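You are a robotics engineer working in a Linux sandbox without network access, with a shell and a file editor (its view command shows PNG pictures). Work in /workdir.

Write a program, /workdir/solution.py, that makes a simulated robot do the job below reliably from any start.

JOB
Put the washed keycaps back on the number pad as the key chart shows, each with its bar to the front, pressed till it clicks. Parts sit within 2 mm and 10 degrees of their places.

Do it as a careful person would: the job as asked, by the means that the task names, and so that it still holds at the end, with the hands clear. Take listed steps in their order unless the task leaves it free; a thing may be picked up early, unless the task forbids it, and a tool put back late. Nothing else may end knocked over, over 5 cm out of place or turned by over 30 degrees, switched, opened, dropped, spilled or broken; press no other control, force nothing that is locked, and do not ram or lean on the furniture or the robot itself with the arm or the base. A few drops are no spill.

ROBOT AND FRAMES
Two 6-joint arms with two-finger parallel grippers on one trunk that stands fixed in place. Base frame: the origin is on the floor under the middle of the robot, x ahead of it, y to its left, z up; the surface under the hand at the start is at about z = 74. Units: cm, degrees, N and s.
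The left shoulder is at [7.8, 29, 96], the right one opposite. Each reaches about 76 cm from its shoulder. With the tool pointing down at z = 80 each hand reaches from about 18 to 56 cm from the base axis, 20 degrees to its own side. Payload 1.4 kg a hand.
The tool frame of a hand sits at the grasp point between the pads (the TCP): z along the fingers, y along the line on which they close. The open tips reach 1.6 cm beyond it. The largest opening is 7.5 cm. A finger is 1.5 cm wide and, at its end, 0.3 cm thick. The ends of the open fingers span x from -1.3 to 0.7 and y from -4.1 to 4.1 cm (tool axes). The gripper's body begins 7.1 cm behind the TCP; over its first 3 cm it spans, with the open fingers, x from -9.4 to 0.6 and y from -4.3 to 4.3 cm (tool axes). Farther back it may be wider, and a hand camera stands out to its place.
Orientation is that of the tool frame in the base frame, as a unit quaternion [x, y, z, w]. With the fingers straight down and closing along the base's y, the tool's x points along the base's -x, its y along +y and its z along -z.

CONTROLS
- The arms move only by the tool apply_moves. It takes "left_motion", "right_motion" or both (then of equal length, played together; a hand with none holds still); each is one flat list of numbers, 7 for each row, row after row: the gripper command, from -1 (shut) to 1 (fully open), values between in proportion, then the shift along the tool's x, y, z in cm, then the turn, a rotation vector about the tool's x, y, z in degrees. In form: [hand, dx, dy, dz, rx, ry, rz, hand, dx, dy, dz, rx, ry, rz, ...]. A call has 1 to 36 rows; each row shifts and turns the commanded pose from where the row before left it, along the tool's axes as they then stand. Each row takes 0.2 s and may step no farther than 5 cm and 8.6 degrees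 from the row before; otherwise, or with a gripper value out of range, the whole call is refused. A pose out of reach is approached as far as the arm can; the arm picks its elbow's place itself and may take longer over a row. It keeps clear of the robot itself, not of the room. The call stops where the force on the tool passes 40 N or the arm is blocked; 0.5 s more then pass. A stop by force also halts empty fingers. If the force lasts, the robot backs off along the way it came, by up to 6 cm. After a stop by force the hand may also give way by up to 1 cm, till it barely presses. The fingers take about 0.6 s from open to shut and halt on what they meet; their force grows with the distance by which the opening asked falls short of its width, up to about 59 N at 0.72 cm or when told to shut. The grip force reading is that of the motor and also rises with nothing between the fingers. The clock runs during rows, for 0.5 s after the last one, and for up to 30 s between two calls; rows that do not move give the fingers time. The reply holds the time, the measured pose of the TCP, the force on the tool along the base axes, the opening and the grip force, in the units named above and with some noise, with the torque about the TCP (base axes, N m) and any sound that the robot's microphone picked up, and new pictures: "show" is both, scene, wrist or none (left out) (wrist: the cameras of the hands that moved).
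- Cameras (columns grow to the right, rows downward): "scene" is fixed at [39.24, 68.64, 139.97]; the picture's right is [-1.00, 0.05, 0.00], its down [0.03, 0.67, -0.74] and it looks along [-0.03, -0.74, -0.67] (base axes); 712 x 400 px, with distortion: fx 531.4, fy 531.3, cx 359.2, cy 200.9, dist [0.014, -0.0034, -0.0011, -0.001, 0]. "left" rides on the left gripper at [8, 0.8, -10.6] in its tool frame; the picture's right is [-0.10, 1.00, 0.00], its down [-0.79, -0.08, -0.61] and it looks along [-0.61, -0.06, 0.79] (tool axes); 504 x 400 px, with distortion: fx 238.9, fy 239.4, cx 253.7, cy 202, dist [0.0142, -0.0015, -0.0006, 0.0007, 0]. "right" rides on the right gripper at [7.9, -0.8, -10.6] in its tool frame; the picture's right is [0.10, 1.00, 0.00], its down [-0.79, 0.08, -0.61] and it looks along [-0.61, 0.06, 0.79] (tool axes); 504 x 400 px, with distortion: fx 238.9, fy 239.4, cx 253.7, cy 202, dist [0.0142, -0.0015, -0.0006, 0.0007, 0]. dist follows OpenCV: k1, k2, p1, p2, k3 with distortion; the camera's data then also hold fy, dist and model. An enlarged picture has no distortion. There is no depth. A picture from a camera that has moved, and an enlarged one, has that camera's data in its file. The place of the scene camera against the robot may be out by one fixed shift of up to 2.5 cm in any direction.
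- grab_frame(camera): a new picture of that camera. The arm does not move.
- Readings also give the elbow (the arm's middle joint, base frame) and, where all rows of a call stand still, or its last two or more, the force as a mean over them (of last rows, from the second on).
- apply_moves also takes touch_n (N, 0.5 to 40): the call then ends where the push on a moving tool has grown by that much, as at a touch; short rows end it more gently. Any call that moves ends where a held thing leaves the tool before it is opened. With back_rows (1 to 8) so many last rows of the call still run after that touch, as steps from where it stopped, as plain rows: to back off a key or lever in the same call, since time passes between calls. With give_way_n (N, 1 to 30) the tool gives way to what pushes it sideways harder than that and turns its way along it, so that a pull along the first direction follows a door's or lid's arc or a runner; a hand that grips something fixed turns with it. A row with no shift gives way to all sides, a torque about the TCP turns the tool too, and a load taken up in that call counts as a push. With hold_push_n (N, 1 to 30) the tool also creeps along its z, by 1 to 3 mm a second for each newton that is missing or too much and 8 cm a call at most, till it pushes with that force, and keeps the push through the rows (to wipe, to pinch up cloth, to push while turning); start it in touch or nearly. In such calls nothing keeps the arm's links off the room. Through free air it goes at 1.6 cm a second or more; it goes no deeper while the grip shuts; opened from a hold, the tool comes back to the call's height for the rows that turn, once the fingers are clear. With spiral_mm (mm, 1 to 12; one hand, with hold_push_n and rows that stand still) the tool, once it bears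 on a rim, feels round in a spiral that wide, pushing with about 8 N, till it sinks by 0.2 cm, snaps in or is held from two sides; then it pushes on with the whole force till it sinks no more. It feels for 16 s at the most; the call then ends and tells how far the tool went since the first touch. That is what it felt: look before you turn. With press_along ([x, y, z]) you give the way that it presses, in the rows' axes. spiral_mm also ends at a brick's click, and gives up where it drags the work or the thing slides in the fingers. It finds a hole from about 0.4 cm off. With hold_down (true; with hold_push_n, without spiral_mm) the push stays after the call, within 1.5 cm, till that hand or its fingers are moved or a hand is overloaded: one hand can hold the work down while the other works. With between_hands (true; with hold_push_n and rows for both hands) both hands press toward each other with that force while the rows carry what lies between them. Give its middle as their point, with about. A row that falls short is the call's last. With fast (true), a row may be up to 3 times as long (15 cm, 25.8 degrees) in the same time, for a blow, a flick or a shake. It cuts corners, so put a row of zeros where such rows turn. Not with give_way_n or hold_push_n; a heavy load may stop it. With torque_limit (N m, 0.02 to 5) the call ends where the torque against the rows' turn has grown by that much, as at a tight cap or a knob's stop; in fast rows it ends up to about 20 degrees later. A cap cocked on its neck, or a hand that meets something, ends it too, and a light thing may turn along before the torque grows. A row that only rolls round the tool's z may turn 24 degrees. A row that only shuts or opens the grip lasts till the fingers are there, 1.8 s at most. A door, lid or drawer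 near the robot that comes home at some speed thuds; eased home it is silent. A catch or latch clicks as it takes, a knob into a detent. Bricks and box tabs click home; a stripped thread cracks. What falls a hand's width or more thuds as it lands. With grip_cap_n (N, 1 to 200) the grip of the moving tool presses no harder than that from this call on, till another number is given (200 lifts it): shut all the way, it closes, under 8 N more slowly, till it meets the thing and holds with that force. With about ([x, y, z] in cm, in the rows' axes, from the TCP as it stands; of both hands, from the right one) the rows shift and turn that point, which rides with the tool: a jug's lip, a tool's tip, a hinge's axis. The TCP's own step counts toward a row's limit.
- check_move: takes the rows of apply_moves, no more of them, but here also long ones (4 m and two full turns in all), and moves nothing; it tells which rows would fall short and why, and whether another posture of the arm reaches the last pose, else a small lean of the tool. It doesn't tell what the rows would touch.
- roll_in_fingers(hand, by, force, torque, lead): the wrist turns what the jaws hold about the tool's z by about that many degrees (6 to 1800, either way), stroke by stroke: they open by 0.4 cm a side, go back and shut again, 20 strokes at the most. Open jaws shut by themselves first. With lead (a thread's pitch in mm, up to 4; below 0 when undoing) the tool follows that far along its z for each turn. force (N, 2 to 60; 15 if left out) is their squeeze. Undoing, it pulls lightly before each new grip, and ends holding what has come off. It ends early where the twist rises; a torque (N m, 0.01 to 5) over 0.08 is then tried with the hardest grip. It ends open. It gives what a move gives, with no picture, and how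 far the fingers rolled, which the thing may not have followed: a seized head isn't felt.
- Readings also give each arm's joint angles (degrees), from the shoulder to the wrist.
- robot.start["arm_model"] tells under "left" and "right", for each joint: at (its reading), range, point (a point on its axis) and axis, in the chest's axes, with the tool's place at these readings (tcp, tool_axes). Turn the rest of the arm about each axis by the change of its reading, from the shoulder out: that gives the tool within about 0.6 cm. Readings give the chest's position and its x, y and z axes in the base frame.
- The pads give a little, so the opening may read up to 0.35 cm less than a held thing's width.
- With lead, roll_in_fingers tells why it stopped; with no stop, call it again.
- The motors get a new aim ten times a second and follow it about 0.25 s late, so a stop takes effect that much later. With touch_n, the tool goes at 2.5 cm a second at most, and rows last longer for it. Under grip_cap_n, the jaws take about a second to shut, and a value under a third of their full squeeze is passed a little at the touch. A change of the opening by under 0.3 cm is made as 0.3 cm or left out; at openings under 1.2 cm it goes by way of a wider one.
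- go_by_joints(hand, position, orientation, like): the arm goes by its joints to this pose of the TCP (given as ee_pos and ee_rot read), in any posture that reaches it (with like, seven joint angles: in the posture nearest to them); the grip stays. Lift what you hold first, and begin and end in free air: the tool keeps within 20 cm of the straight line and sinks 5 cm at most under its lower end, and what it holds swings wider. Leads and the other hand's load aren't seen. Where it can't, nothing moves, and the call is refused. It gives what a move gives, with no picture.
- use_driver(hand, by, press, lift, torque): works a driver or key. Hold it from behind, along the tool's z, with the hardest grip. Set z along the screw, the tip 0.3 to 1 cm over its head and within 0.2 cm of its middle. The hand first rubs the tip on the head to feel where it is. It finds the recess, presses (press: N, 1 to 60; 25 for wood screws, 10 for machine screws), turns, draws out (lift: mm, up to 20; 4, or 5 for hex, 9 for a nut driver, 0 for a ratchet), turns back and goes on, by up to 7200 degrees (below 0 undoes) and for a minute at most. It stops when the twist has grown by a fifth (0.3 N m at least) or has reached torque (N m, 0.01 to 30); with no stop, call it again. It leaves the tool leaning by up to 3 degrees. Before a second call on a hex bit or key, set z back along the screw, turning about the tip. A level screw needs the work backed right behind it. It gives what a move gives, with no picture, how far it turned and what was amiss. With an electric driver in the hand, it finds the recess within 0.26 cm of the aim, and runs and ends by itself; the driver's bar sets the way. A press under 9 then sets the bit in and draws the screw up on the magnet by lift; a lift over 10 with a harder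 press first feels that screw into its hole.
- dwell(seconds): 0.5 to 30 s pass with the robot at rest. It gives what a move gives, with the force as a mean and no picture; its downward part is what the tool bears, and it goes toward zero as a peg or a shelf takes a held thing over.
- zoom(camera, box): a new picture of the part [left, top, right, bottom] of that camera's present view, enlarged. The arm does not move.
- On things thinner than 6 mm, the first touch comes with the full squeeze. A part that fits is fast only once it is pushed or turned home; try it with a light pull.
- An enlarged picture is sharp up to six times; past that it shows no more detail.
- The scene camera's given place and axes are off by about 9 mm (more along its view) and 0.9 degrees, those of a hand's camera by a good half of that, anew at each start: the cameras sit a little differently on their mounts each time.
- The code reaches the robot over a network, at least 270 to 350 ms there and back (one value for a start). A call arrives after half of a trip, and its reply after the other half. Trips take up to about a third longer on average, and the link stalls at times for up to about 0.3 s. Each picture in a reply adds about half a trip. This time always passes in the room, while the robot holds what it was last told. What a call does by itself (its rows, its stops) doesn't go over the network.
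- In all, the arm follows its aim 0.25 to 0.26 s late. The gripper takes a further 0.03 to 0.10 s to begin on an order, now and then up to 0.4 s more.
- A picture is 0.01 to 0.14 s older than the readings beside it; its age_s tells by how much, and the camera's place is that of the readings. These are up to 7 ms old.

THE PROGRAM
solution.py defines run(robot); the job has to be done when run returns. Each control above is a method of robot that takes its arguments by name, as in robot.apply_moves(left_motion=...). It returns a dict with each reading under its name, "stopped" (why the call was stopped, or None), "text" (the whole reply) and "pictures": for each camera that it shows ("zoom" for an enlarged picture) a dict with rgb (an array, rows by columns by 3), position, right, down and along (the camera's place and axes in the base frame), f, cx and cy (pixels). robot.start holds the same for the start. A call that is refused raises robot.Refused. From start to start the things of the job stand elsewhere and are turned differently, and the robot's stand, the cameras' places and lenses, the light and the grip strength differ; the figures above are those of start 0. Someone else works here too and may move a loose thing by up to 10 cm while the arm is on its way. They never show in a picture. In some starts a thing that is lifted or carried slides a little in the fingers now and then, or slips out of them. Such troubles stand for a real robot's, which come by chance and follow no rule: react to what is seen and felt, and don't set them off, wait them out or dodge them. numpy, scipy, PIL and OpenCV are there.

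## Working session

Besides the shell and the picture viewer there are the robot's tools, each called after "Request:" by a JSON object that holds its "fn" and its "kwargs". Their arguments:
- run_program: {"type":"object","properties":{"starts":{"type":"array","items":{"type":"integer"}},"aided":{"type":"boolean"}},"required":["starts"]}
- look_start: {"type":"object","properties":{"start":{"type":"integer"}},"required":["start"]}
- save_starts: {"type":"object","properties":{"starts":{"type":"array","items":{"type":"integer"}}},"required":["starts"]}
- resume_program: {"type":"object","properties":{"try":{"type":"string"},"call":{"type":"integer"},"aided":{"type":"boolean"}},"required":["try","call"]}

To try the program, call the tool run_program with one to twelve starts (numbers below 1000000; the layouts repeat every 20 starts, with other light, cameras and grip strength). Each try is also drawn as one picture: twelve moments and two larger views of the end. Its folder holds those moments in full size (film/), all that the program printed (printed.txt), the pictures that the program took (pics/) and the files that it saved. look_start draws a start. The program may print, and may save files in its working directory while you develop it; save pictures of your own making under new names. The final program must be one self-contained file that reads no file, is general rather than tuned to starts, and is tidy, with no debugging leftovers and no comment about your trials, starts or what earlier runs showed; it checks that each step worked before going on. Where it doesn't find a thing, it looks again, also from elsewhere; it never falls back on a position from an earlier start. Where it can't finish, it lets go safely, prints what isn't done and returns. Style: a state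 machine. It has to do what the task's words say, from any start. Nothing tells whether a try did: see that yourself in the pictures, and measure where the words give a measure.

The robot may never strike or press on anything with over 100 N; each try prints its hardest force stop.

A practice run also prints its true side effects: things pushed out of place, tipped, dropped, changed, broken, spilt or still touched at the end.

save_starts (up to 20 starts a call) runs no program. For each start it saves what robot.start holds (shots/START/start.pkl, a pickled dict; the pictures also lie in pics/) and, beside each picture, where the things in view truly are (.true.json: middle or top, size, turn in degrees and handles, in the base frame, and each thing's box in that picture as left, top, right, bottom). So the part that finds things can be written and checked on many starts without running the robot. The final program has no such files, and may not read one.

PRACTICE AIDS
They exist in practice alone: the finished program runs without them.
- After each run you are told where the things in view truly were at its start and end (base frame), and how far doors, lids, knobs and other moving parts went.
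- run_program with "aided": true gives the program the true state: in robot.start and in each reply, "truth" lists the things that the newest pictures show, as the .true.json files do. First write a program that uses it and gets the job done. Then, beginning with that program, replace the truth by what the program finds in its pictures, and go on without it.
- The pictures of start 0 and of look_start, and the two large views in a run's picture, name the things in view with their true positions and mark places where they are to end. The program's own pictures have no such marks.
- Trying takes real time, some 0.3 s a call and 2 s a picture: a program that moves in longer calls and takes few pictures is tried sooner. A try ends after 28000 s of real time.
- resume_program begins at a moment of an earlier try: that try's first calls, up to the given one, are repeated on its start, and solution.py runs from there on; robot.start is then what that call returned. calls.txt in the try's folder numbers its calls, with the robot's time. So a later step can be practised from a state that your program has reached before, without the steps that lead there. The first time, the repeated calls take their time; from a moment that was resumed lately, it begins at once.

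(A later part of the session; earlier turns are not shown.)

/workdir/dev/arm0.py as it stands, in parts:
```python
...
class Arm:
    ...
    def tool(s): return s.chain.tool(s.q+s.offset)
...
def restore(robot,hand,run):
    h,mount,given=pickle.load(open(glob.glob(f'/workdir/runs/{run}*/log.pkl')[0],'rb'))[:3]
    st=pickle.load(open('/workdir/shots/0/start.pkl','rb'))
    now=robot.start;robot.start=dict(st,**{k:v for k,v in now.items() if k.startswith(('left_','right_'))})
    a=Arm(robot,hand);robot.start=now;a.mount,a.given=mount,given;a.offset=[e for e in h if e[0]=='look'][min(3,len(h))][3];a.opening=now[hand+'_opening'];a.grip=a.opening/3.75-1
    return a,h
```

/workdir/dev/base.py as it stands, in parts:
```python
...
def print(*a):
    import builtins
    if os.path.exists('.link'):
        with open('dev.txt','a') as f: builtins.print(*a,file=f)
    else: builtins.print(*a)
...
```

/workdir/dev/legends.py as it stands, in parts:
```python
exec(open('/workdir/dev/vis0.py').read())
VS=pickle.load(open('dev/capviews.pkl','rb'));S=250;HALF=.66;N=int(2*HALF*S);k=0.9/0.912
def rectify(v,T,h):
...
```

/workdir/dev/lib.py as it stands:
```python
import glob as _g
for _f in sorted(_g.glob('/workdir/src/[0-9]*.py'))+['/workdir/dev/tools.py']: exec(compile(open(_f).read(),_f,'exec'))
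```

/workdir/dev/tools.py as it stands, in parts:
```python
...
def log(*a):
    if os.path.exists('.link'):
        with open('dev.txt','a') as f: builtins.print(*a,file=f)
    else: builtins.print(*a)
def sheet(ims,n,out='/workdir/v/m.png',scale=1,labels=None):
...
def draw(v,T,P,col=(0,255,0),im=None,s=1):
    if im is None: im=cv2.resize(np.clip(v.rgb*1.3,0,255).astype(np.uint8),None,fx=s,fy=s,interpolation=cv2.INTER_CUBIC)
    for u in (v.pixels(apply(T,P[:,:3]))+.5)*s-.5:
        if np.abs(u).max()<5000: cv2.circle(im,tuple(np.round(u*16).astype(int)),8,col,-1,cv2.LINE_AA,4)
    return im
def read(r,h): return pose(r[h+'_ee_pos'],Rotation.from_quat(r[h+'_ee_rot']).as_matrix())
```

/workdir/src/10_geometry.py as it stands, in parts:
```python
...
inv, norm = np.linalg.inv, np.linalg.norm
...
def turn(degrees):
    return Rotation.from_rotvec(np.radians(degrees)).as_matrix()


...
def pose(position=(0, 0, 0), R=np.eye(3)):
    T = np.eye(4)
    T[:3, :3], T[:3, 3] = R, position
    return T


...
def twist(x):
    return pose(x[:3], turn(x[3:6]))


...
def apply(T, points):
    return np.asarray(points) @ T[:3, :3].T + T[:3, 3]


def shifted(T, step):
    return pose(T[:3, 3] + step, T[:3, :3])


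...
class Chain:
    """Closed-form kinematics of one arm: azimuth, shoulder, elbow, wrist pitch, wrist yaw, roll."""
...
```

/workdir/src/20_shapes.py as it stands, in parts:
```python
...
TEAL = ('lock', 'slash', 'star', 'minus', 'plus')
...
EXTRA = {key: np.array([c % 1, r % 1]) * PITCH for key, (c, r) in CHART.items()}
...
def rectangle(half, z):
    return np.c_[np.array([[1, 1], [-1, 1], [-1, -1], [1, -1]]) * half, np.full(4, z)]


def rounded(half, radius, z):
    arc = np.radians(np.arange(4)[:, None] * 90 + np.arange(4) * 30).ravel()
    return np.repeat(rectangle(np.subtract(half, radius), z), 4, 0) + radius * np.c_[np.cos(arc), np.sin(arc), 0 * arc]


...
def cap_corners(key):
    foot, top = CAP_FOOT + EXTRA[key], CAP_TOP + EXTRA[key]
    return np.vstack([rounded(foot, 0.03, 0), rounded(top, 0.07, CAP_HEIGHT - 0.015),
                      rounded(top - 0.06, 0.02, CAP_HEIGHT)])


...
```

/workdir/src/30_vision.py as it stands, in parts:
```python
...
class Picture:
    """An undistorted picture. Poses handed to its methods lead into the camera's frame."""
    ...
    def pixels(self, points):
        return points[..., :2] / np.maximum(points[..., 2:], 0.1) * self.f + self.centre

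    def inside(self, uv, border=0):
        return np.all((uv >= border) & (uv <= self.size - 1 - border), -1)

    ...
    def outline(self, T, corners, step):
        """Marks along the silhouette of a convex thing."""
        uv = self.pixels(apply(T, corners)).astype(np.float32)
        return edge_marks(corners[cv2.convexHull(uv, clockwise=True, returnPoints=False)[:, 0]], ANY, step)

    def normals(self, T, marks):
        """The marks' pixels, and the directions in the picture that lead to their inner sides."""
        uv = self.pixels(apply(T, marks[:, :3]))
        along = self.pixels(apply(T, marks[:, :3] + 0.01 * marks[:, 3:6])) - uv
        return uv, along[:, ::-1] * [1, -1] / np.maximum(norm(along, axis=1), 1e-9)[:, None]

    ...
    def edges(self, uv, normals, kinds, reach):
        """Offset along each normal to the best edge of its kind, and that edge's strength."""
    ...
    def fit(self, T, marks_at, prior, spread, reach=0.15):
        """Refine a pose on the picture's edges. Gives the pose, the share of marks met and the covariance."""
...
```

View /workdir/v/m.png

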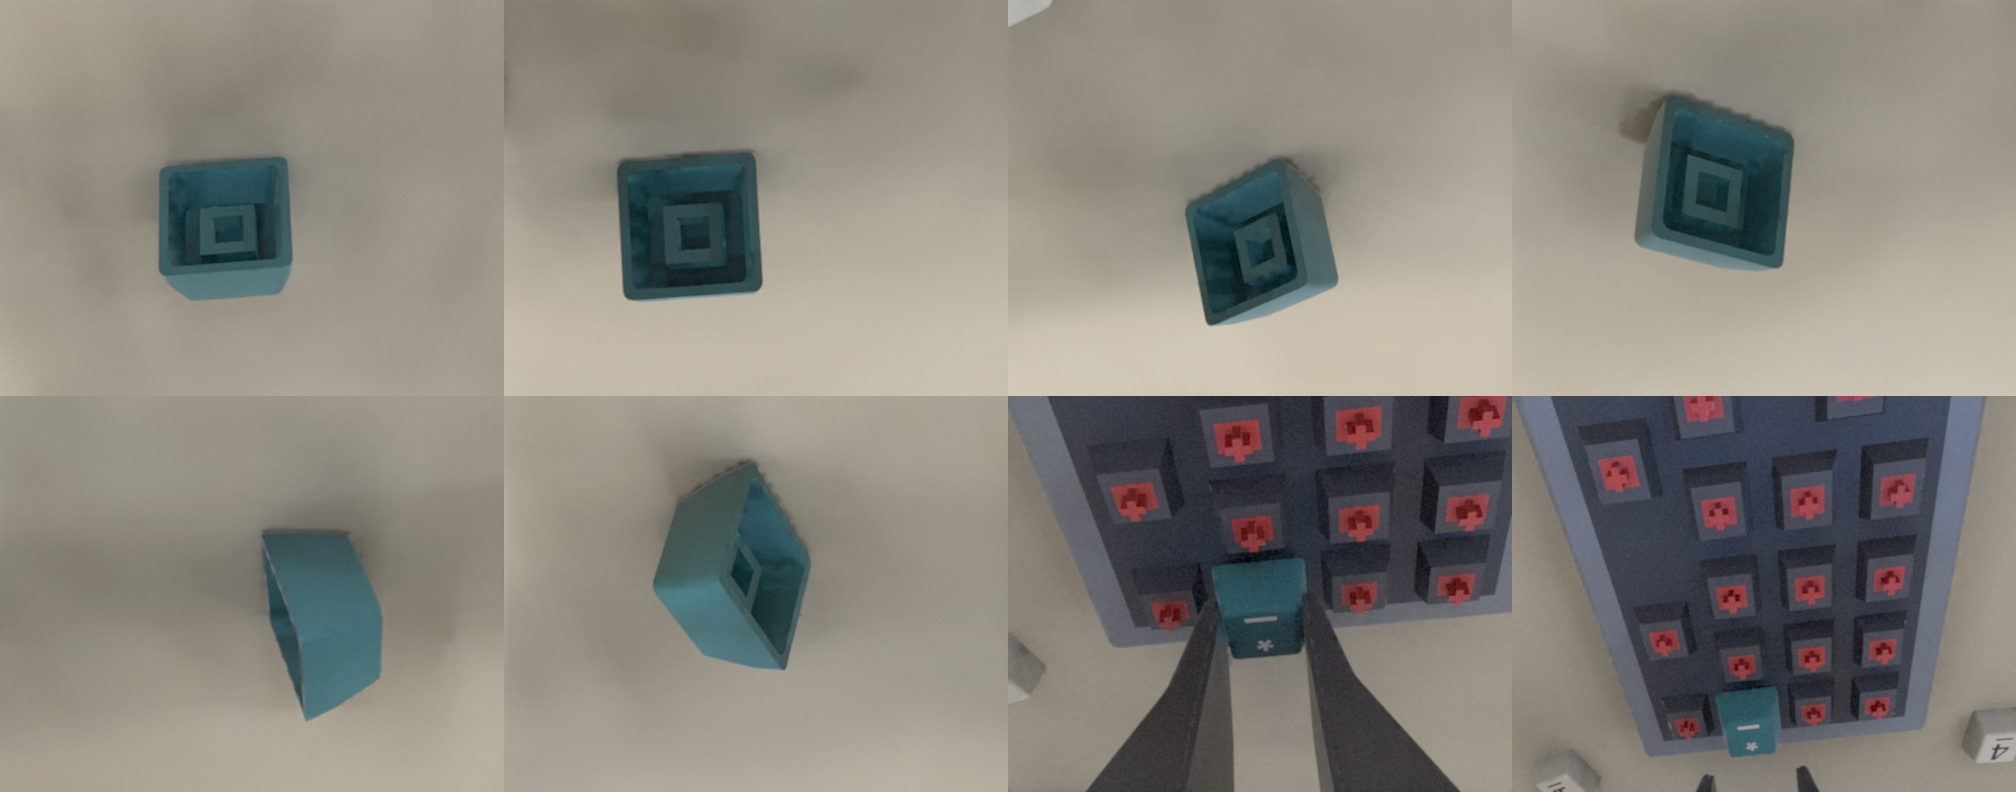

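```bash
cd /workdir; cat > dev/ba_cap2.py <<'E'
exec(open('/workdir/dev/lib.py').read())
np.set_printoptions(precision=3)
D0=dict(hb=.9,rb=.12,ht=.68,rt=.12,h=1.08,bz=.05,bx=.05,ex=.9525,hi=.77,ri=.05,boss=.41,zb=.36,hole=.215,zk=0.02,hk=.895)
names=list(D0);x=np.array(list(D0.values()))
def model(x,n):
    d=dict(zip(names,x));e=EXTRA[n]/.9525*d['ex']
    return np.vstack([rounded(d['hb']+e,d['rb'],0),rounded(d['ht']+e,d['rt'],d['h']-d['bz']),rounded(d['ht']+e-d['bx'],max(.02,d['rt']-d['bx']),d['h']),rounded(d['hi']+e,d['ri'],0),rectangle(d['boss'],d['zb']),rectangle(d['hole'],d['zb'])])
def segs(v,T,V):
    h=cv2.convexHull(v.pixels(apply(T,V[:48])).astype(np.float32),clockwise=True,returnPoints=False)[:,0];S=list(zip(h,np.roll(h,-1),[0]*99))
    eye=inv(T)[:3,3]
    if eye[2]<-2:
        for o,n,k in((48,16,1),(64,4,2),(68,4,3)):S+=[(o+i,o+(i+1)%n,k) for i in range(n)]
    out=[]
    for i,j,k in S:
        n=int(norm(V[i]-V[j])/.03+.5)
        for l in (np.arange(n)+.5)/max(n,1):
            P=V[i]+(V[j]-V[i])*l
            if k>=2 and np.abs((P+(eye-P)*P[2]/(P[2]-eye[2]))[:2]).max()>.72:continue
            out.append((i,j,l,k))
    o=np.array(out);return o[:,0].astype(int),o[:,1].astype(int),o[:,2],o[:,3].astype(int)
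def observe(v,T,x,R):
    V=model(x,v.name);i,j,l,k=segs(v,T,V);d=V[j]-V[i];uv,n=v.normals(T,np.c_[V[i]+d*l[:,None],d/norm(d,axis=1)[:,None]])
    off,st=v.edges(uv,n,0*k,R);ok=(st>3)&v.inside(uv,5)
    return [q[ok] for q in (i,j,l,k,uv+n*off[:,None],n)]
def res(v,T,V,o):
    i,j,l,k,m,n=o;return ((v.pixels(apply(T,V[i]+(V[j]-V[i])*l[:,None]))-m)*n).sum(1)
VS=[]
for n,d,T in pickle.load(open('dev/capviews.pkl','rb')):
    if n in TEAL+('enter',):v=Picture(d);v.name=n;VS.append([v,T])
h,mount,given=pickle.load(open('runs/008_start0/log.pkl','rb'));ch=Chain(pickle.load(open('shots/0/start.pkl','rb')),'left');n0=len(VS)
for e in h:
    if e[0]!='look':continue
    v=Picture(e[1]);v.name='star';W=ch.tool(e[2]+e[3])@mount
    T=inv(W)@pose([38.6,15.9,74.65],turn([0,0,15])@turn([0,102,0]))@pose([0,0,-.55])
    m=(v.rgb[...,2]>1.15*v.rgb[...,0]);c=np.argwhere(m).mean(0)[::-1];X=apply(T,[0,0,.5]);T=shifted(T,np.r_[(c-v.pixels(X))*X[2]/v.f,0])
    T,sh,_=v.fit(T,lambda T:v.outline(T,cap_corners('star'),.05),T,[1,1,1,3,3,3],.3);VS.append([v,T])
for it,R in enumerate([6,6,5,5,4,4,3,3,3,3,3,3]):
    n=len(x);N=n+6*len(VS);H=np.zeros((N,N));g=np.zeros(N);rr=[]
    for q,(v,T) in enumerate(VS):
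        V=model(x,v.name);o=observe(v,T,x,R);r=res(v,T,V,o)
        J=np.array([(res(v,T,model(x+1e-4*np.eye(n)[a],v.name),o)-r) for a in range(n)]+[res(v,T@twist(1e-4*e),V,o)-r for e in np.eye(6)]).T/1e-4
        w=1/(1+(r/(R/3 if it<6 else .6))**2);ix=np.r_[:n,n+6*q:n+6*q+6];H[np.ix_(ix,ix)]+=J.T@(J*w[:,None]);g[ix]+=J.T@(w*r);rr.append(np.median(abs(r)))
    H+=np.eye(N)*.5;H[:n,:n]+=np.eye(n)*300;H[0,0]+=1e10;dx=-np.linalg.solve(H,g);x+=dx[:n]
    for q in range(len(VS)):VS[q][1]=VS[q][1]@twist(dx[n+6*q:n+6*q+6])
print({k:round(float(a),3) for k,a in zip(names,x)},np.round(rr,2))
ims=[]
for v,T in VS[n0:]+VS[:2]:
    i,j,l,k,m,n=observe(v,T,x,3);V=model(x,v.name);v.rgb=200*(v.rgb/200)**.7;c=(v.pixels(apply(T,[0,0,.5]))*2).astype(int)
    ims.append(np.pad(draw(v,T,V[i]+(V[j]-V[i])*l[:,None],s=2),((200,200),(200,200),(0,0)))[c[1]:c[1]+400,c[0]:c[0]+400])
sheet(ims,4)
E
python3 dev/ba_cap2.py
```

```text
{'hb': 0.9, 'rb': 0.112, 'ht': 0.704, 'rt': 0.119, 'h': 1.067, 'bz': 0.031, 'bx': 0.029, 'ex': 0.928, 'hi': 0.768, 'ri': 0.118, 'boss': 0.384, 'zb': 0.355, 'hole': 0.215, 'zk': 0.02, 'hk': 0.895} [0.1  0.07 0.1  0.13 0.1  0.16 0.26 0.26 0.21 0.26 0.18 0.11 0.11 0.12 0.18 0.21 0.13 0.12 0.19 0.16 0.15 0.14 0.62 0.14]
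```

View /workdir/v/m.png

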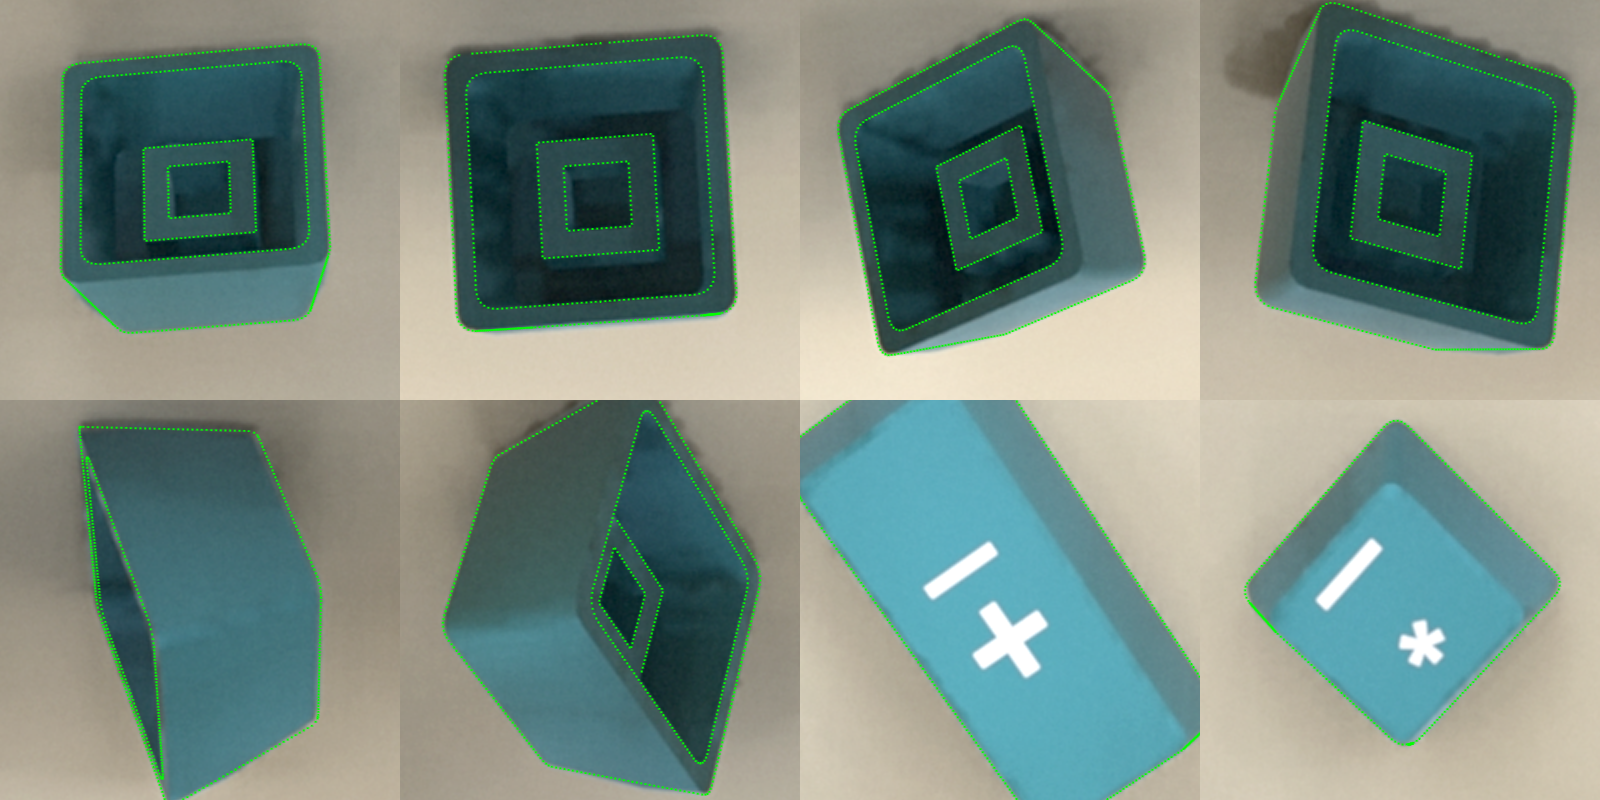

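```bash
cd /workdir; ls -la . src dev runs; wc -l src/* dev/*.py
```

```text
.:
total 68
drwxr-xr-x  9 agent agent  4096 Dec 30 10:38 .
drwxr-xr-x 22 root  root   4096 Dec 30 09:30 ..
drwxr-xr-x  2 agent agent  4096 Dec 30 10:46 dev
drwxr-xr-x  2 agent agent  4096 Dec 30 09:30 pics
drwxr-xr-x  9 agent agent  4096 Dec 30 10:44 runs
drwxr-xr-x 22 agent agent  4096 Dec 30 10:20 shots
-rw-r--r--  1 agent agent 31301 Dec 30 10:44 solution.py
drwxr-xr-x  2 agent agent  4096 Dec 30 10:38 src
drwxr-xr-x  3 agent agent  4096 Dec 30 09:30 start0
drwxr-xr-x  2 agent agent  4096 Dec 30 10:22 v

dev:
total 29928
drwxr-xr-x 2 agent agent     4096 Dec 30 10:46 .
drwxr-xr-x 9 agent agent     4096 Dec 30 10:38 ..
-rw-r--r-- 1 agent agent     5750 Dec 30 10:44 arm0.py
-rw-r--r-- 1 agent agent     3731 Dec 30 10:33 ba_cap.py
-rw-r--r-- 1 agent agent     3279 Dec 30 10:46 ba_cap2.py
-rw-r--r-- 1 agent agent     3140 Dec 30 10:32 ba_pad.py
-rw-r--r-- 1 agent agent     2472 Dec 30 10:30 base.py
-rw-r--r-- 1 agent agent       72 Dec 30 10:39 build0.sh
-rw-r--r-- 1 agent agent 30561957 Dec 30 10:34 capviews.pkl
-rw-r--r-- 1 agent agent     2903 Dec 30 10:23 kin.py
-rw-r--r-- 1 agent agent    11922 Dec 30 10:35 legends.pkl
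-rw-r--r-- 1 agent agent     1566 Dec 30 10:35 legends.py
-rw-r--r-- 1 agent agent      138 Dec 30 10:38 lib.py
-rw-r--r-- 1 agent agent      863 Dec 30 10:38 mklegends.py
-rw-r--r-- 1 agent agent      452 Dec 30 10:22 mont.py
-rw-r--r-- 1 agent agent     1252 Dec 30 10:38 tools.py
-rw-r--r-- 1 agent agent     5380 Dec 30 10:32 vis0.py

runs:
total 36
drwxr-xr-x 9 agent agent 4096 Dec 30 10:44 .
drwxr-xr-x 9 agent agent 4096 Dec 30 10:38 ..
drwxr-xr-x 4 agent agent 4096 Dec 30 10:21 002_start0
drwxr-xr-x 4 agent agent 4096 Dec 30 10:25 003_start13
drwxr-xr-x 4 agent agent 4096 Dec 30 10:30 004_start0
drwxr-xr-x 4 agent agent 4096 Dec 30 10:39 005_start0
drwxr-xr-x 4 agent agent 4096 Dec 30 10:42 006_start20
drwxr-xr-x 4 agent agent 4096 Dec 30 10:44 007_start20
drwxr-xr-x 4 agent agent 4096 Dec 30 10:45 008_start0

src:
total 48
drwxr-xr-x 2 agent agent 4096 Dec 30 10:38 .
drwxr-xr-x 9 agent agent 4096 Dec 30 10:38 ..
-rw-r--r-- 1 agent agent  203 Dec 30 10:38 00_head.py
-rw-r--r-- 1 agent agent 4540 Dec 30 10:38 10_geometry.py
-rw-r--r-- 1 agent agent 5235 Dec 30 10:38 20_shapes.py
-rw-r--r-- 1 agent agent 5042 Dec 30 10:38 25_legends.py
-rw-r--r-- 1 agent agent 8918 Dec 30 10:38 30_vision.py
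    6 src/00_head.py
  115 src/10_geometry.py
  111 src/20_shapes.py
   56 src/25_legends.py
  152 src/30_vision.py
   94 dev/arm0.py
   53 dev/ba_cap.py
   50 dev/ba_cap2.py
   48 dev/ba_pad.py
   50 dev/base.py
   51 dev/kin.py
   27 dev/legends.py
    2 dev/lib.py
   15 dev/mklegends.py
   10 dev/mont.py
   23 dev/tools.py
   97 dev/vis0.py
  960 total
```

```bash
cd /workdir; cat src/00_head.py src/10_geometry.py src/20_shapes.py; head -c 1500 src/25_legends.py
```

```text
"""Put the keycaps back on the number pad. Units: cm, degrees, N; poses are 4 x 4 matrices."""
from functools import lru_cache

import cv2
import numpy as np
from scipy.spatial.transform import Rotation


# ---------------------------------------------------------------- geometry

inv, norm = np.linalg.inv, np.linalg.norm
UP = np.array([0.0, 0.0, 1.0])


def turn(degrees):
    return Rotation.from_rotvec(np.radians(degrees)).as_matrix()


def turn_of(R):
    return np.degrees(Rotation.from_matrix(R).as_rotvec())


def pose(position=(0, 0, 0), R=np.eye(3)):
    T = np.eye(4)
    T[:3, :3], T[:3, 3] = R, position
    return T


def flat_pose(x, y, z, yaw):
    return pose([x, y, z], turn([0, 0, yaw]))


def yaw_of(T):
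    return np.degrees(np.arctan2(T[1, 0] - T[0, 1], T[0, 0] + T[1, 1]))


def lean_of(T):
    return np.degrees(np.arccos(np.clip(T[2, 2], -1, 1)))


def wrap(degrees):
    return (degrees + 180) % 360 - 180


def twist(x):
    return pose(x[:3], turn(x[3:6]))


def twist_of(T):
    return np.r_[T[:3, 3], turn_of(T[:3, :3])]


def apply(T, points):
    return np.asarray(points) @ T[:3, :3].T + T[:3, 3]


def shifted(T, step):
    return pose(T[:3, 3] + step, T[:3, :3])


def pointing(yaw, tilt):
    """Tool axes with the fingers down, leaning away from the camera by tilt, the whole turned by yaw."""
    return turn([0, 0, yaw]) @ turn([0, -tilt, 0]) @ np.diag([-1.0, 1.0, -1.0])


class Chain:
    """Closed-form kinematics of one arm: azimuth, shoulder, elbow, wrist pitch, wrist yaw, roll."""

    JOINTS = [0, 1, 3, 4, 5, 6]

    def __init__(self, start, hand):
        model = start['arm_model'][hand]
        origin, axes = np.array(start['chest position']), np.array(start['chest axes']).T
        point = np.array(model['point'])[self.JOINTS] @ axes.T + origin
        axis = np.array(model['axis'])[self.JOINTS] @ axes.T
        tool = pose(axes @ model['tcp'] + origin,
                    Rotation.from_matrix(axes @ np.array(model['tool_axes']).T).as_matrix())
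        wrist = point[5] + axis[5] * ((point[4] - point[5]) @ axis[5])
        ahead = np.cross(axis[1], UP)
        side_view = np.array([[(p - point[0]) @ ahead, p[2]] for p in (*point[1:4], wrist)])
        self.base, self.shoulder = point[0][:2], side_view[0]
        self.links = norm(np.diff(side_view, axis=0), axis=1)
        self.wrist = apply(inv(tool), wrist)
        self.signs = np.sign([axis[0][2], 1, 1, 1, axis[4] @ np.cross(tool[:3, 2], axis[1]), axis[5] @ tool[:3, 2]])
        self.zero = self.angles(tool) - self.signs * np.array(model['at'])[self.JOINTS]
        self.limits = np.sort(np.array(model['range'])[self.JOINTS] * self.signs[:, None] + self.zero[:, None])

    def angles(self, T):
        """Joint angles for one or many tool poses; NaN where the arm is too short."""
        R = T[..., :3, :3]
        w = T[..., :3, 3] + R @ self.wrist
        dx, dy = w[..., 0] - self.base[0], w[..., 1] - self.base[1]
        azimuth = np.arctan2(dy, dx)
        c, s = np.cos(azimuth)[..., None], np.sin(azimuth)[..., None]
        ahead, across = R[..., 0, :] * c + R[..., 1, :] * s, R[..., 1, :] * c - R[..., 0, :] * s
        yaw = np.arcsin(np.clip(across[..., 2], -1, 1))
        pitch = np.arctan2(ahead[..., 2], R[..., 2, 2]) % (2 * np.pi)
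        roll = np.arctan2(across[..., 0], across[..., 1])
        upper, fore, hand = self.links
        r = np.hypot(dx, dy) - self.shoulder[0] - hand * np.sin(pitch)
        h = w[..., 2] - self.shoulder[1] - hand * np.cos(pitch)
        bend = (r * r + h * h - upper ** 2 - fore ** 2) / (2 * upper * fore)
        elbow = np.arccos(np.where(np.abs(bend) <= 1, bend, np.nan))
        shoulder = np.arctan2(r, h) - np.arctan2(fore * np.sin(elbow), upper + fore * np.cos(elbow))
        return np.degrees(np.stack([azimuth, shoulder, elbow, pitch - shoulder - elbow, yaw, roll], -1))

    def tool(self, q):
        lean = np.cumsum(q[1:4])
        r = self.shoulder[0] + np.sin(np.radians(lean)) @ self.links
        h = self.shoulder[1] + np.cos(np.radians(lean)) @ self.links
        R = Rotation.from_euler('ZYX', [q[0], lean[2], -q[4]], degrees=True).as_matrix() @ turn([0, 0, q[5]])
        azimuth = np.radians(q[0])
        wrist = np.array([self.base[0] + r * np.cos(azimuth), self.base[1] + r * np.sin(azimuth), h])
        return pose(wrist - R @ self.wrist, R)

    def jacobian(self, q, point=(0, 0, 0)):
        """Shift of a point of the tool (cm) and turn (degrees) in base axes, for each degree of each joint."""
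        T = self.tool(q)
        moved = [self.tool(q + 0.01 * e) for e in np.eye(6)]
        return np.array([np.r_[apply(U, point) - apply(T, point), turn_of(U[:3, :3] @ T[:3, :3].T)]
                         for U in moved]).T / 0.01


# ---------------------------------------------------------------- what the things look like

# The key chart: column and row (from the back) of each cap's middle.
CHART = {'lock': (0, 0), 'slash': (1, 0), 'star': (2, 0), 'minus': (3, 0),
         'seven': (0, 1), 'eight': (1, 1), 'nine': (2, 1), 'plus': (3, 1.5),
         'four': (0, 2), 'five': (1, 2), 'six': (2, 2),
         'one': (0, 3), 'two': (1, 3), 'three': (2, 3), 'enter': (3, 3.5),
         'zero': (0.5, 4), 'dot': (2, 4)}
TEAL = ('lock', 'slash', 'star', 'minus', 'plus')
PITCH = 1.905
SPOT = {key: np.array([(c - 1.5) * PITCH, (2 - r) * PITCH, 0]) for key, (c, r) in CHART.items()}
EXTRA = {key: np.array([c % 1, r % 1]) * PITCH for key, (c, r) in CHART.items()}
CAP_FOOT, CAP_TOP, CAP_HEIGHT = 0.9, 0.676, 1.094
PAD_HALF, PLATE_HALF = np.array([4.673, 5.625]), np.array([3.903, 4.854])
PLATE_Z, SLIDER_Z, STEM_Z, SEAT_Z = 1.255, 1.85, 2.21, 1.5
TIP_Z = 1.6

ANY, BRIGHT, DARK, RED = range(4)
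CHANNEL = np.array([[0, 0, 0], [0.5, 0.3, 0.2], [-0.5, -0.3, -0.2], [1, 0, 0]])


def rectangle(half, z):
    return np.c_[np.array([[1, 1], [-1, 1], [-1, -1], [1, -1]]) * half, np.full(4, z)]


def rounded(half, radius, z):
    arc = np.radians(np.arange(4)[:, None] * 90 + np.arange(4) * 30).ravel()
    return np.repeat(rectangle(np.subtract(half, radius), z), 4, 0) + radius * np.c_[np.cos(arc), np.sin(arc), 0 * arc]


def edge_marks(line, kind, step, closed=True):
    """Marks along an outline that has its inside on the left: rows of point, direction and kind."""
    line = np.vstack([line, line[:1]]) if closed else np.asarray(line)
    sides = np.diff(line, axis=0)
    ends = np.r_[0, np.cumsum(norm(sides, axis=1))]
    count = max(2, int(ends[-1] / step))
    at = (np.arange(count) + 0.5) * ends[-1] / count
    i = np.searchsorted(ends, at) - 1
    along = sides[i] / norm(sides[i], axis=1)[:, None]
    return np.c_[line[i] + along * (at - ends[i])[:, None], along, np.full(count, kind)]


def moved_marks(T, marks):
    return np.c_[apply(T, marks[:, :3]), marks[:, 3:6] @ T[:3, :3].T, marks[:, 6]]


def frustum(half0, z0, half1, z1):
    """A tapered box as six bounding planes."""
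    half0, half1 = np.broadcast_to(half0, 2), np.broadcast_to(half1, 2)
    sx, sy = (half0 - half1) / (z1 - z0)
    return np.array([[1, 0, sx, -half0[0] - sx * z0], [-1, 0, sx, -half0[0] - sx * z0],
                     [0, 1, sy, -half0[1] - sy * z0], [0, -1, sy, -half0[1] - sy * z0],
                     [0, 0, 1, -z1], [0, 0, -1, z0]])


def finger_bodies(opening, margin=0.06):
    """The fingers in the tool frame, as sets of bounding planes."""
    bodies = []
    for side in (1, -1):
        for thick, flare in ((0.31, 0.2), (-0.3, 0.44)):
            bodies.append([[0, -side, 0, opening / 2 - margin],
                           [0, side, flare, -opening / 2 - thick - flare * TIP_Z - margin],
                           [1, 0, 0, -0.6 - margin], [-1, 0, 0.9, -0.54 - 0.9 * TIP_Z - margin],
                           [0, 0, 1, -TIP_Z - margin], [0, 0, -1, -9]])
    return np.array(bodies)


def finger_marks(opening):
    """The outlines of both fingertips as the hand's camera sees them, in the tool frame."""
    parts = [[(-0.4, 0, 1.55), (0.45, 0, 1.55)], [(0.53, 0.04, 1.55), (0.53, 0.08, 1.55)],
             [(0.56, 0.15, 1.59), (0.56, 0.24, 1.59)], [(0.54, 0.33, 1.45), (0.54, 0.72, -0.6)]]
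    marks = []
    for side in (1, -1):
        for part in parts:
            line = (np.array(part) + [0, opening / 2, 0]) * [1, side, 1]
            marks.append(edge_marks(line[::-side], DARK, 0.03 if abs(part[0][1] - 0.1) < 0.08 else 0.1, False))
    return np.vstack(marks)


def legend(key):
    """The outlines of a cap's print, bar included, in cm from the middle of its top."""
    outlines = [np.array(part.split(), float).reshape(-1, 2) / 200 for part in LEGENDS[key].split('|')]
    return outlines + [rectangle([0.3, 0.05], 0)[:, :2] - [0, 0.46]]


@lru_cache(None)
def legend_marks(key):
    kind = BRIGHT if key in TEAL else DARK
    return np.vstack([edge_marks(np.c_[line, np.full(len(line), CAP_HEIGHT)], kind, 0.05) for line in legend(key)])


@lru_cache(None)
def cap_corners(key):
    foot, top = CAP_FOOT + EXTRA[key], CAP_TOP + EXTRA[key]
    return np.vstack([rounded(foot, 0.03, 0), rounded(top, 0.07, CAP_HEIGHT - 0.015),
                      rounded(top - 0.06, 0.02, CAP_HEIGHT)])


def cap_body(key, margin=0.06):
    return frustum(CAP_FOOT + EXTRA[key] + margin, -margin, CAP_TOP + EXTRA[key] + margin, CAP_HEIGHT + margin)


PAD_CORNERS = np.vstack([rounded(PAD_HALF, 0.19, 0), rounded(PAD_HALF, 0.19, 1.09), rounded(PAD_HALF - 0.136, 0.05, 1.226)])
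PLATE_MARKS = edge_marks(rectangle(PLATE_HALF, PLATE_Z), DARK, 0.15)
CROSS = np.vstack([np.array([[0.206, 0.071, STEM_Z], [0.071, 0.071, STEM_Z], [0.071, 0.206, STEM_Z]])
                   @ turn([0, 0, -90 * k]) for k in range(4)])
SWITCH_MARKS = np.vstack([edge_marks(rectangle([0.349, 0.269], SLIDER_Z), RED, 0.1), edge_marks(CROSS, RED, 0.137),
                          edge_marks(rectangle(0.522, SLIDER_Z - 0.01), BRIGHT, 0.26)])
SWITCH_BODIES = np.array([frustum(0.76, PLATE_Z - 0.1, 0.58, SLIDER_Z - 0.03), frustum(0.25, SLIDER_Z - 0.1, 0.25, STEM_Z - 0.01)])


# Outlines of the printed symbols (ink on the left), as x y pairs in steps of 0.05 mm.
LEGENDS = {
    'lock': '-32 46 -34 44 -34 9 -29 -2 -18 -7 -9 -6 -1 -1 3 -6 14 -5 14 46 3 47 0 45 -1 12 -5 6 -10 4 -15 6 -19 '
            '12 -20 46 -23 47 | 28 46 27 -3 29 -6 38 -6 42 -4 43 27 45 34 50 36 54 36 57 31 58 -3 60 -6 71 -6 73 '
            '-4 73 27 76 33 80 36 85 36 88 30 90 -4 98 -6 103 -4 104 30 101 40 96 46 83 48 72 40 59 48 52 47 43 '
            '42 39 47 | -104 62 -104 -5 -95 -6 -91 -4 -90 38 -64 -4 -60 -6 -47 -5 -45 -2 -46 61 -56 63 -59 60 -61 '
            '17 -87 61 -90 63',
    'slash': '24 108 4 108 0 105 -29 -50 -27 -53 -6 -53 -2 -50 26 104',
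    'star': '-8 87 -10 84 -11 68 -25 72 -28 72 -31 68 -33 56 -18 50 -27 38 -28 32 -19 26 -13 24 -1 39 8 26 14 24 '
            '26 33 15 50 30 55 31 61 28 70 24 72 13 68 9 68 9 83 7 86',
    'minus': '-98 47 -98 12 -94 7 88 6 95 7 97 11 96 48 92 50 -91 51 -96 50',
    'seven': '49 104 -51 104 -53 103 -54 85 -51 82 19 81 23 78 -5 34 -19 6 -28 -24 -30 -50 -1 -50 2 -22 12 10 23 '
             '33 51 81 52 101',
    'eight': '-10 23 2 24 10 22 16 18 21 11 24 2 23 -14 18 -24 11 -30 2 -32 -11 -30 -19 -25 -24 -18 -27 -2 -25 9 '
             '-19 18 | -22 104 -39 94 -46 87 -50 77 -50 61 -47 52 -39 42 -29 35 -28 32 -43 22 -51 12 -54 1 -53 -18 '
             '-45 -33 -29 -44 -5 -49 21 -47 33 -42 43 -34 51 -16 52 -1 48 13 40 22 25 32 26 36 39 44 45 53 48 63 '
             '47 78 40 91 26 101 3 106 | -5 88 5 88 12 84 18 77 20 68 20 58 
```

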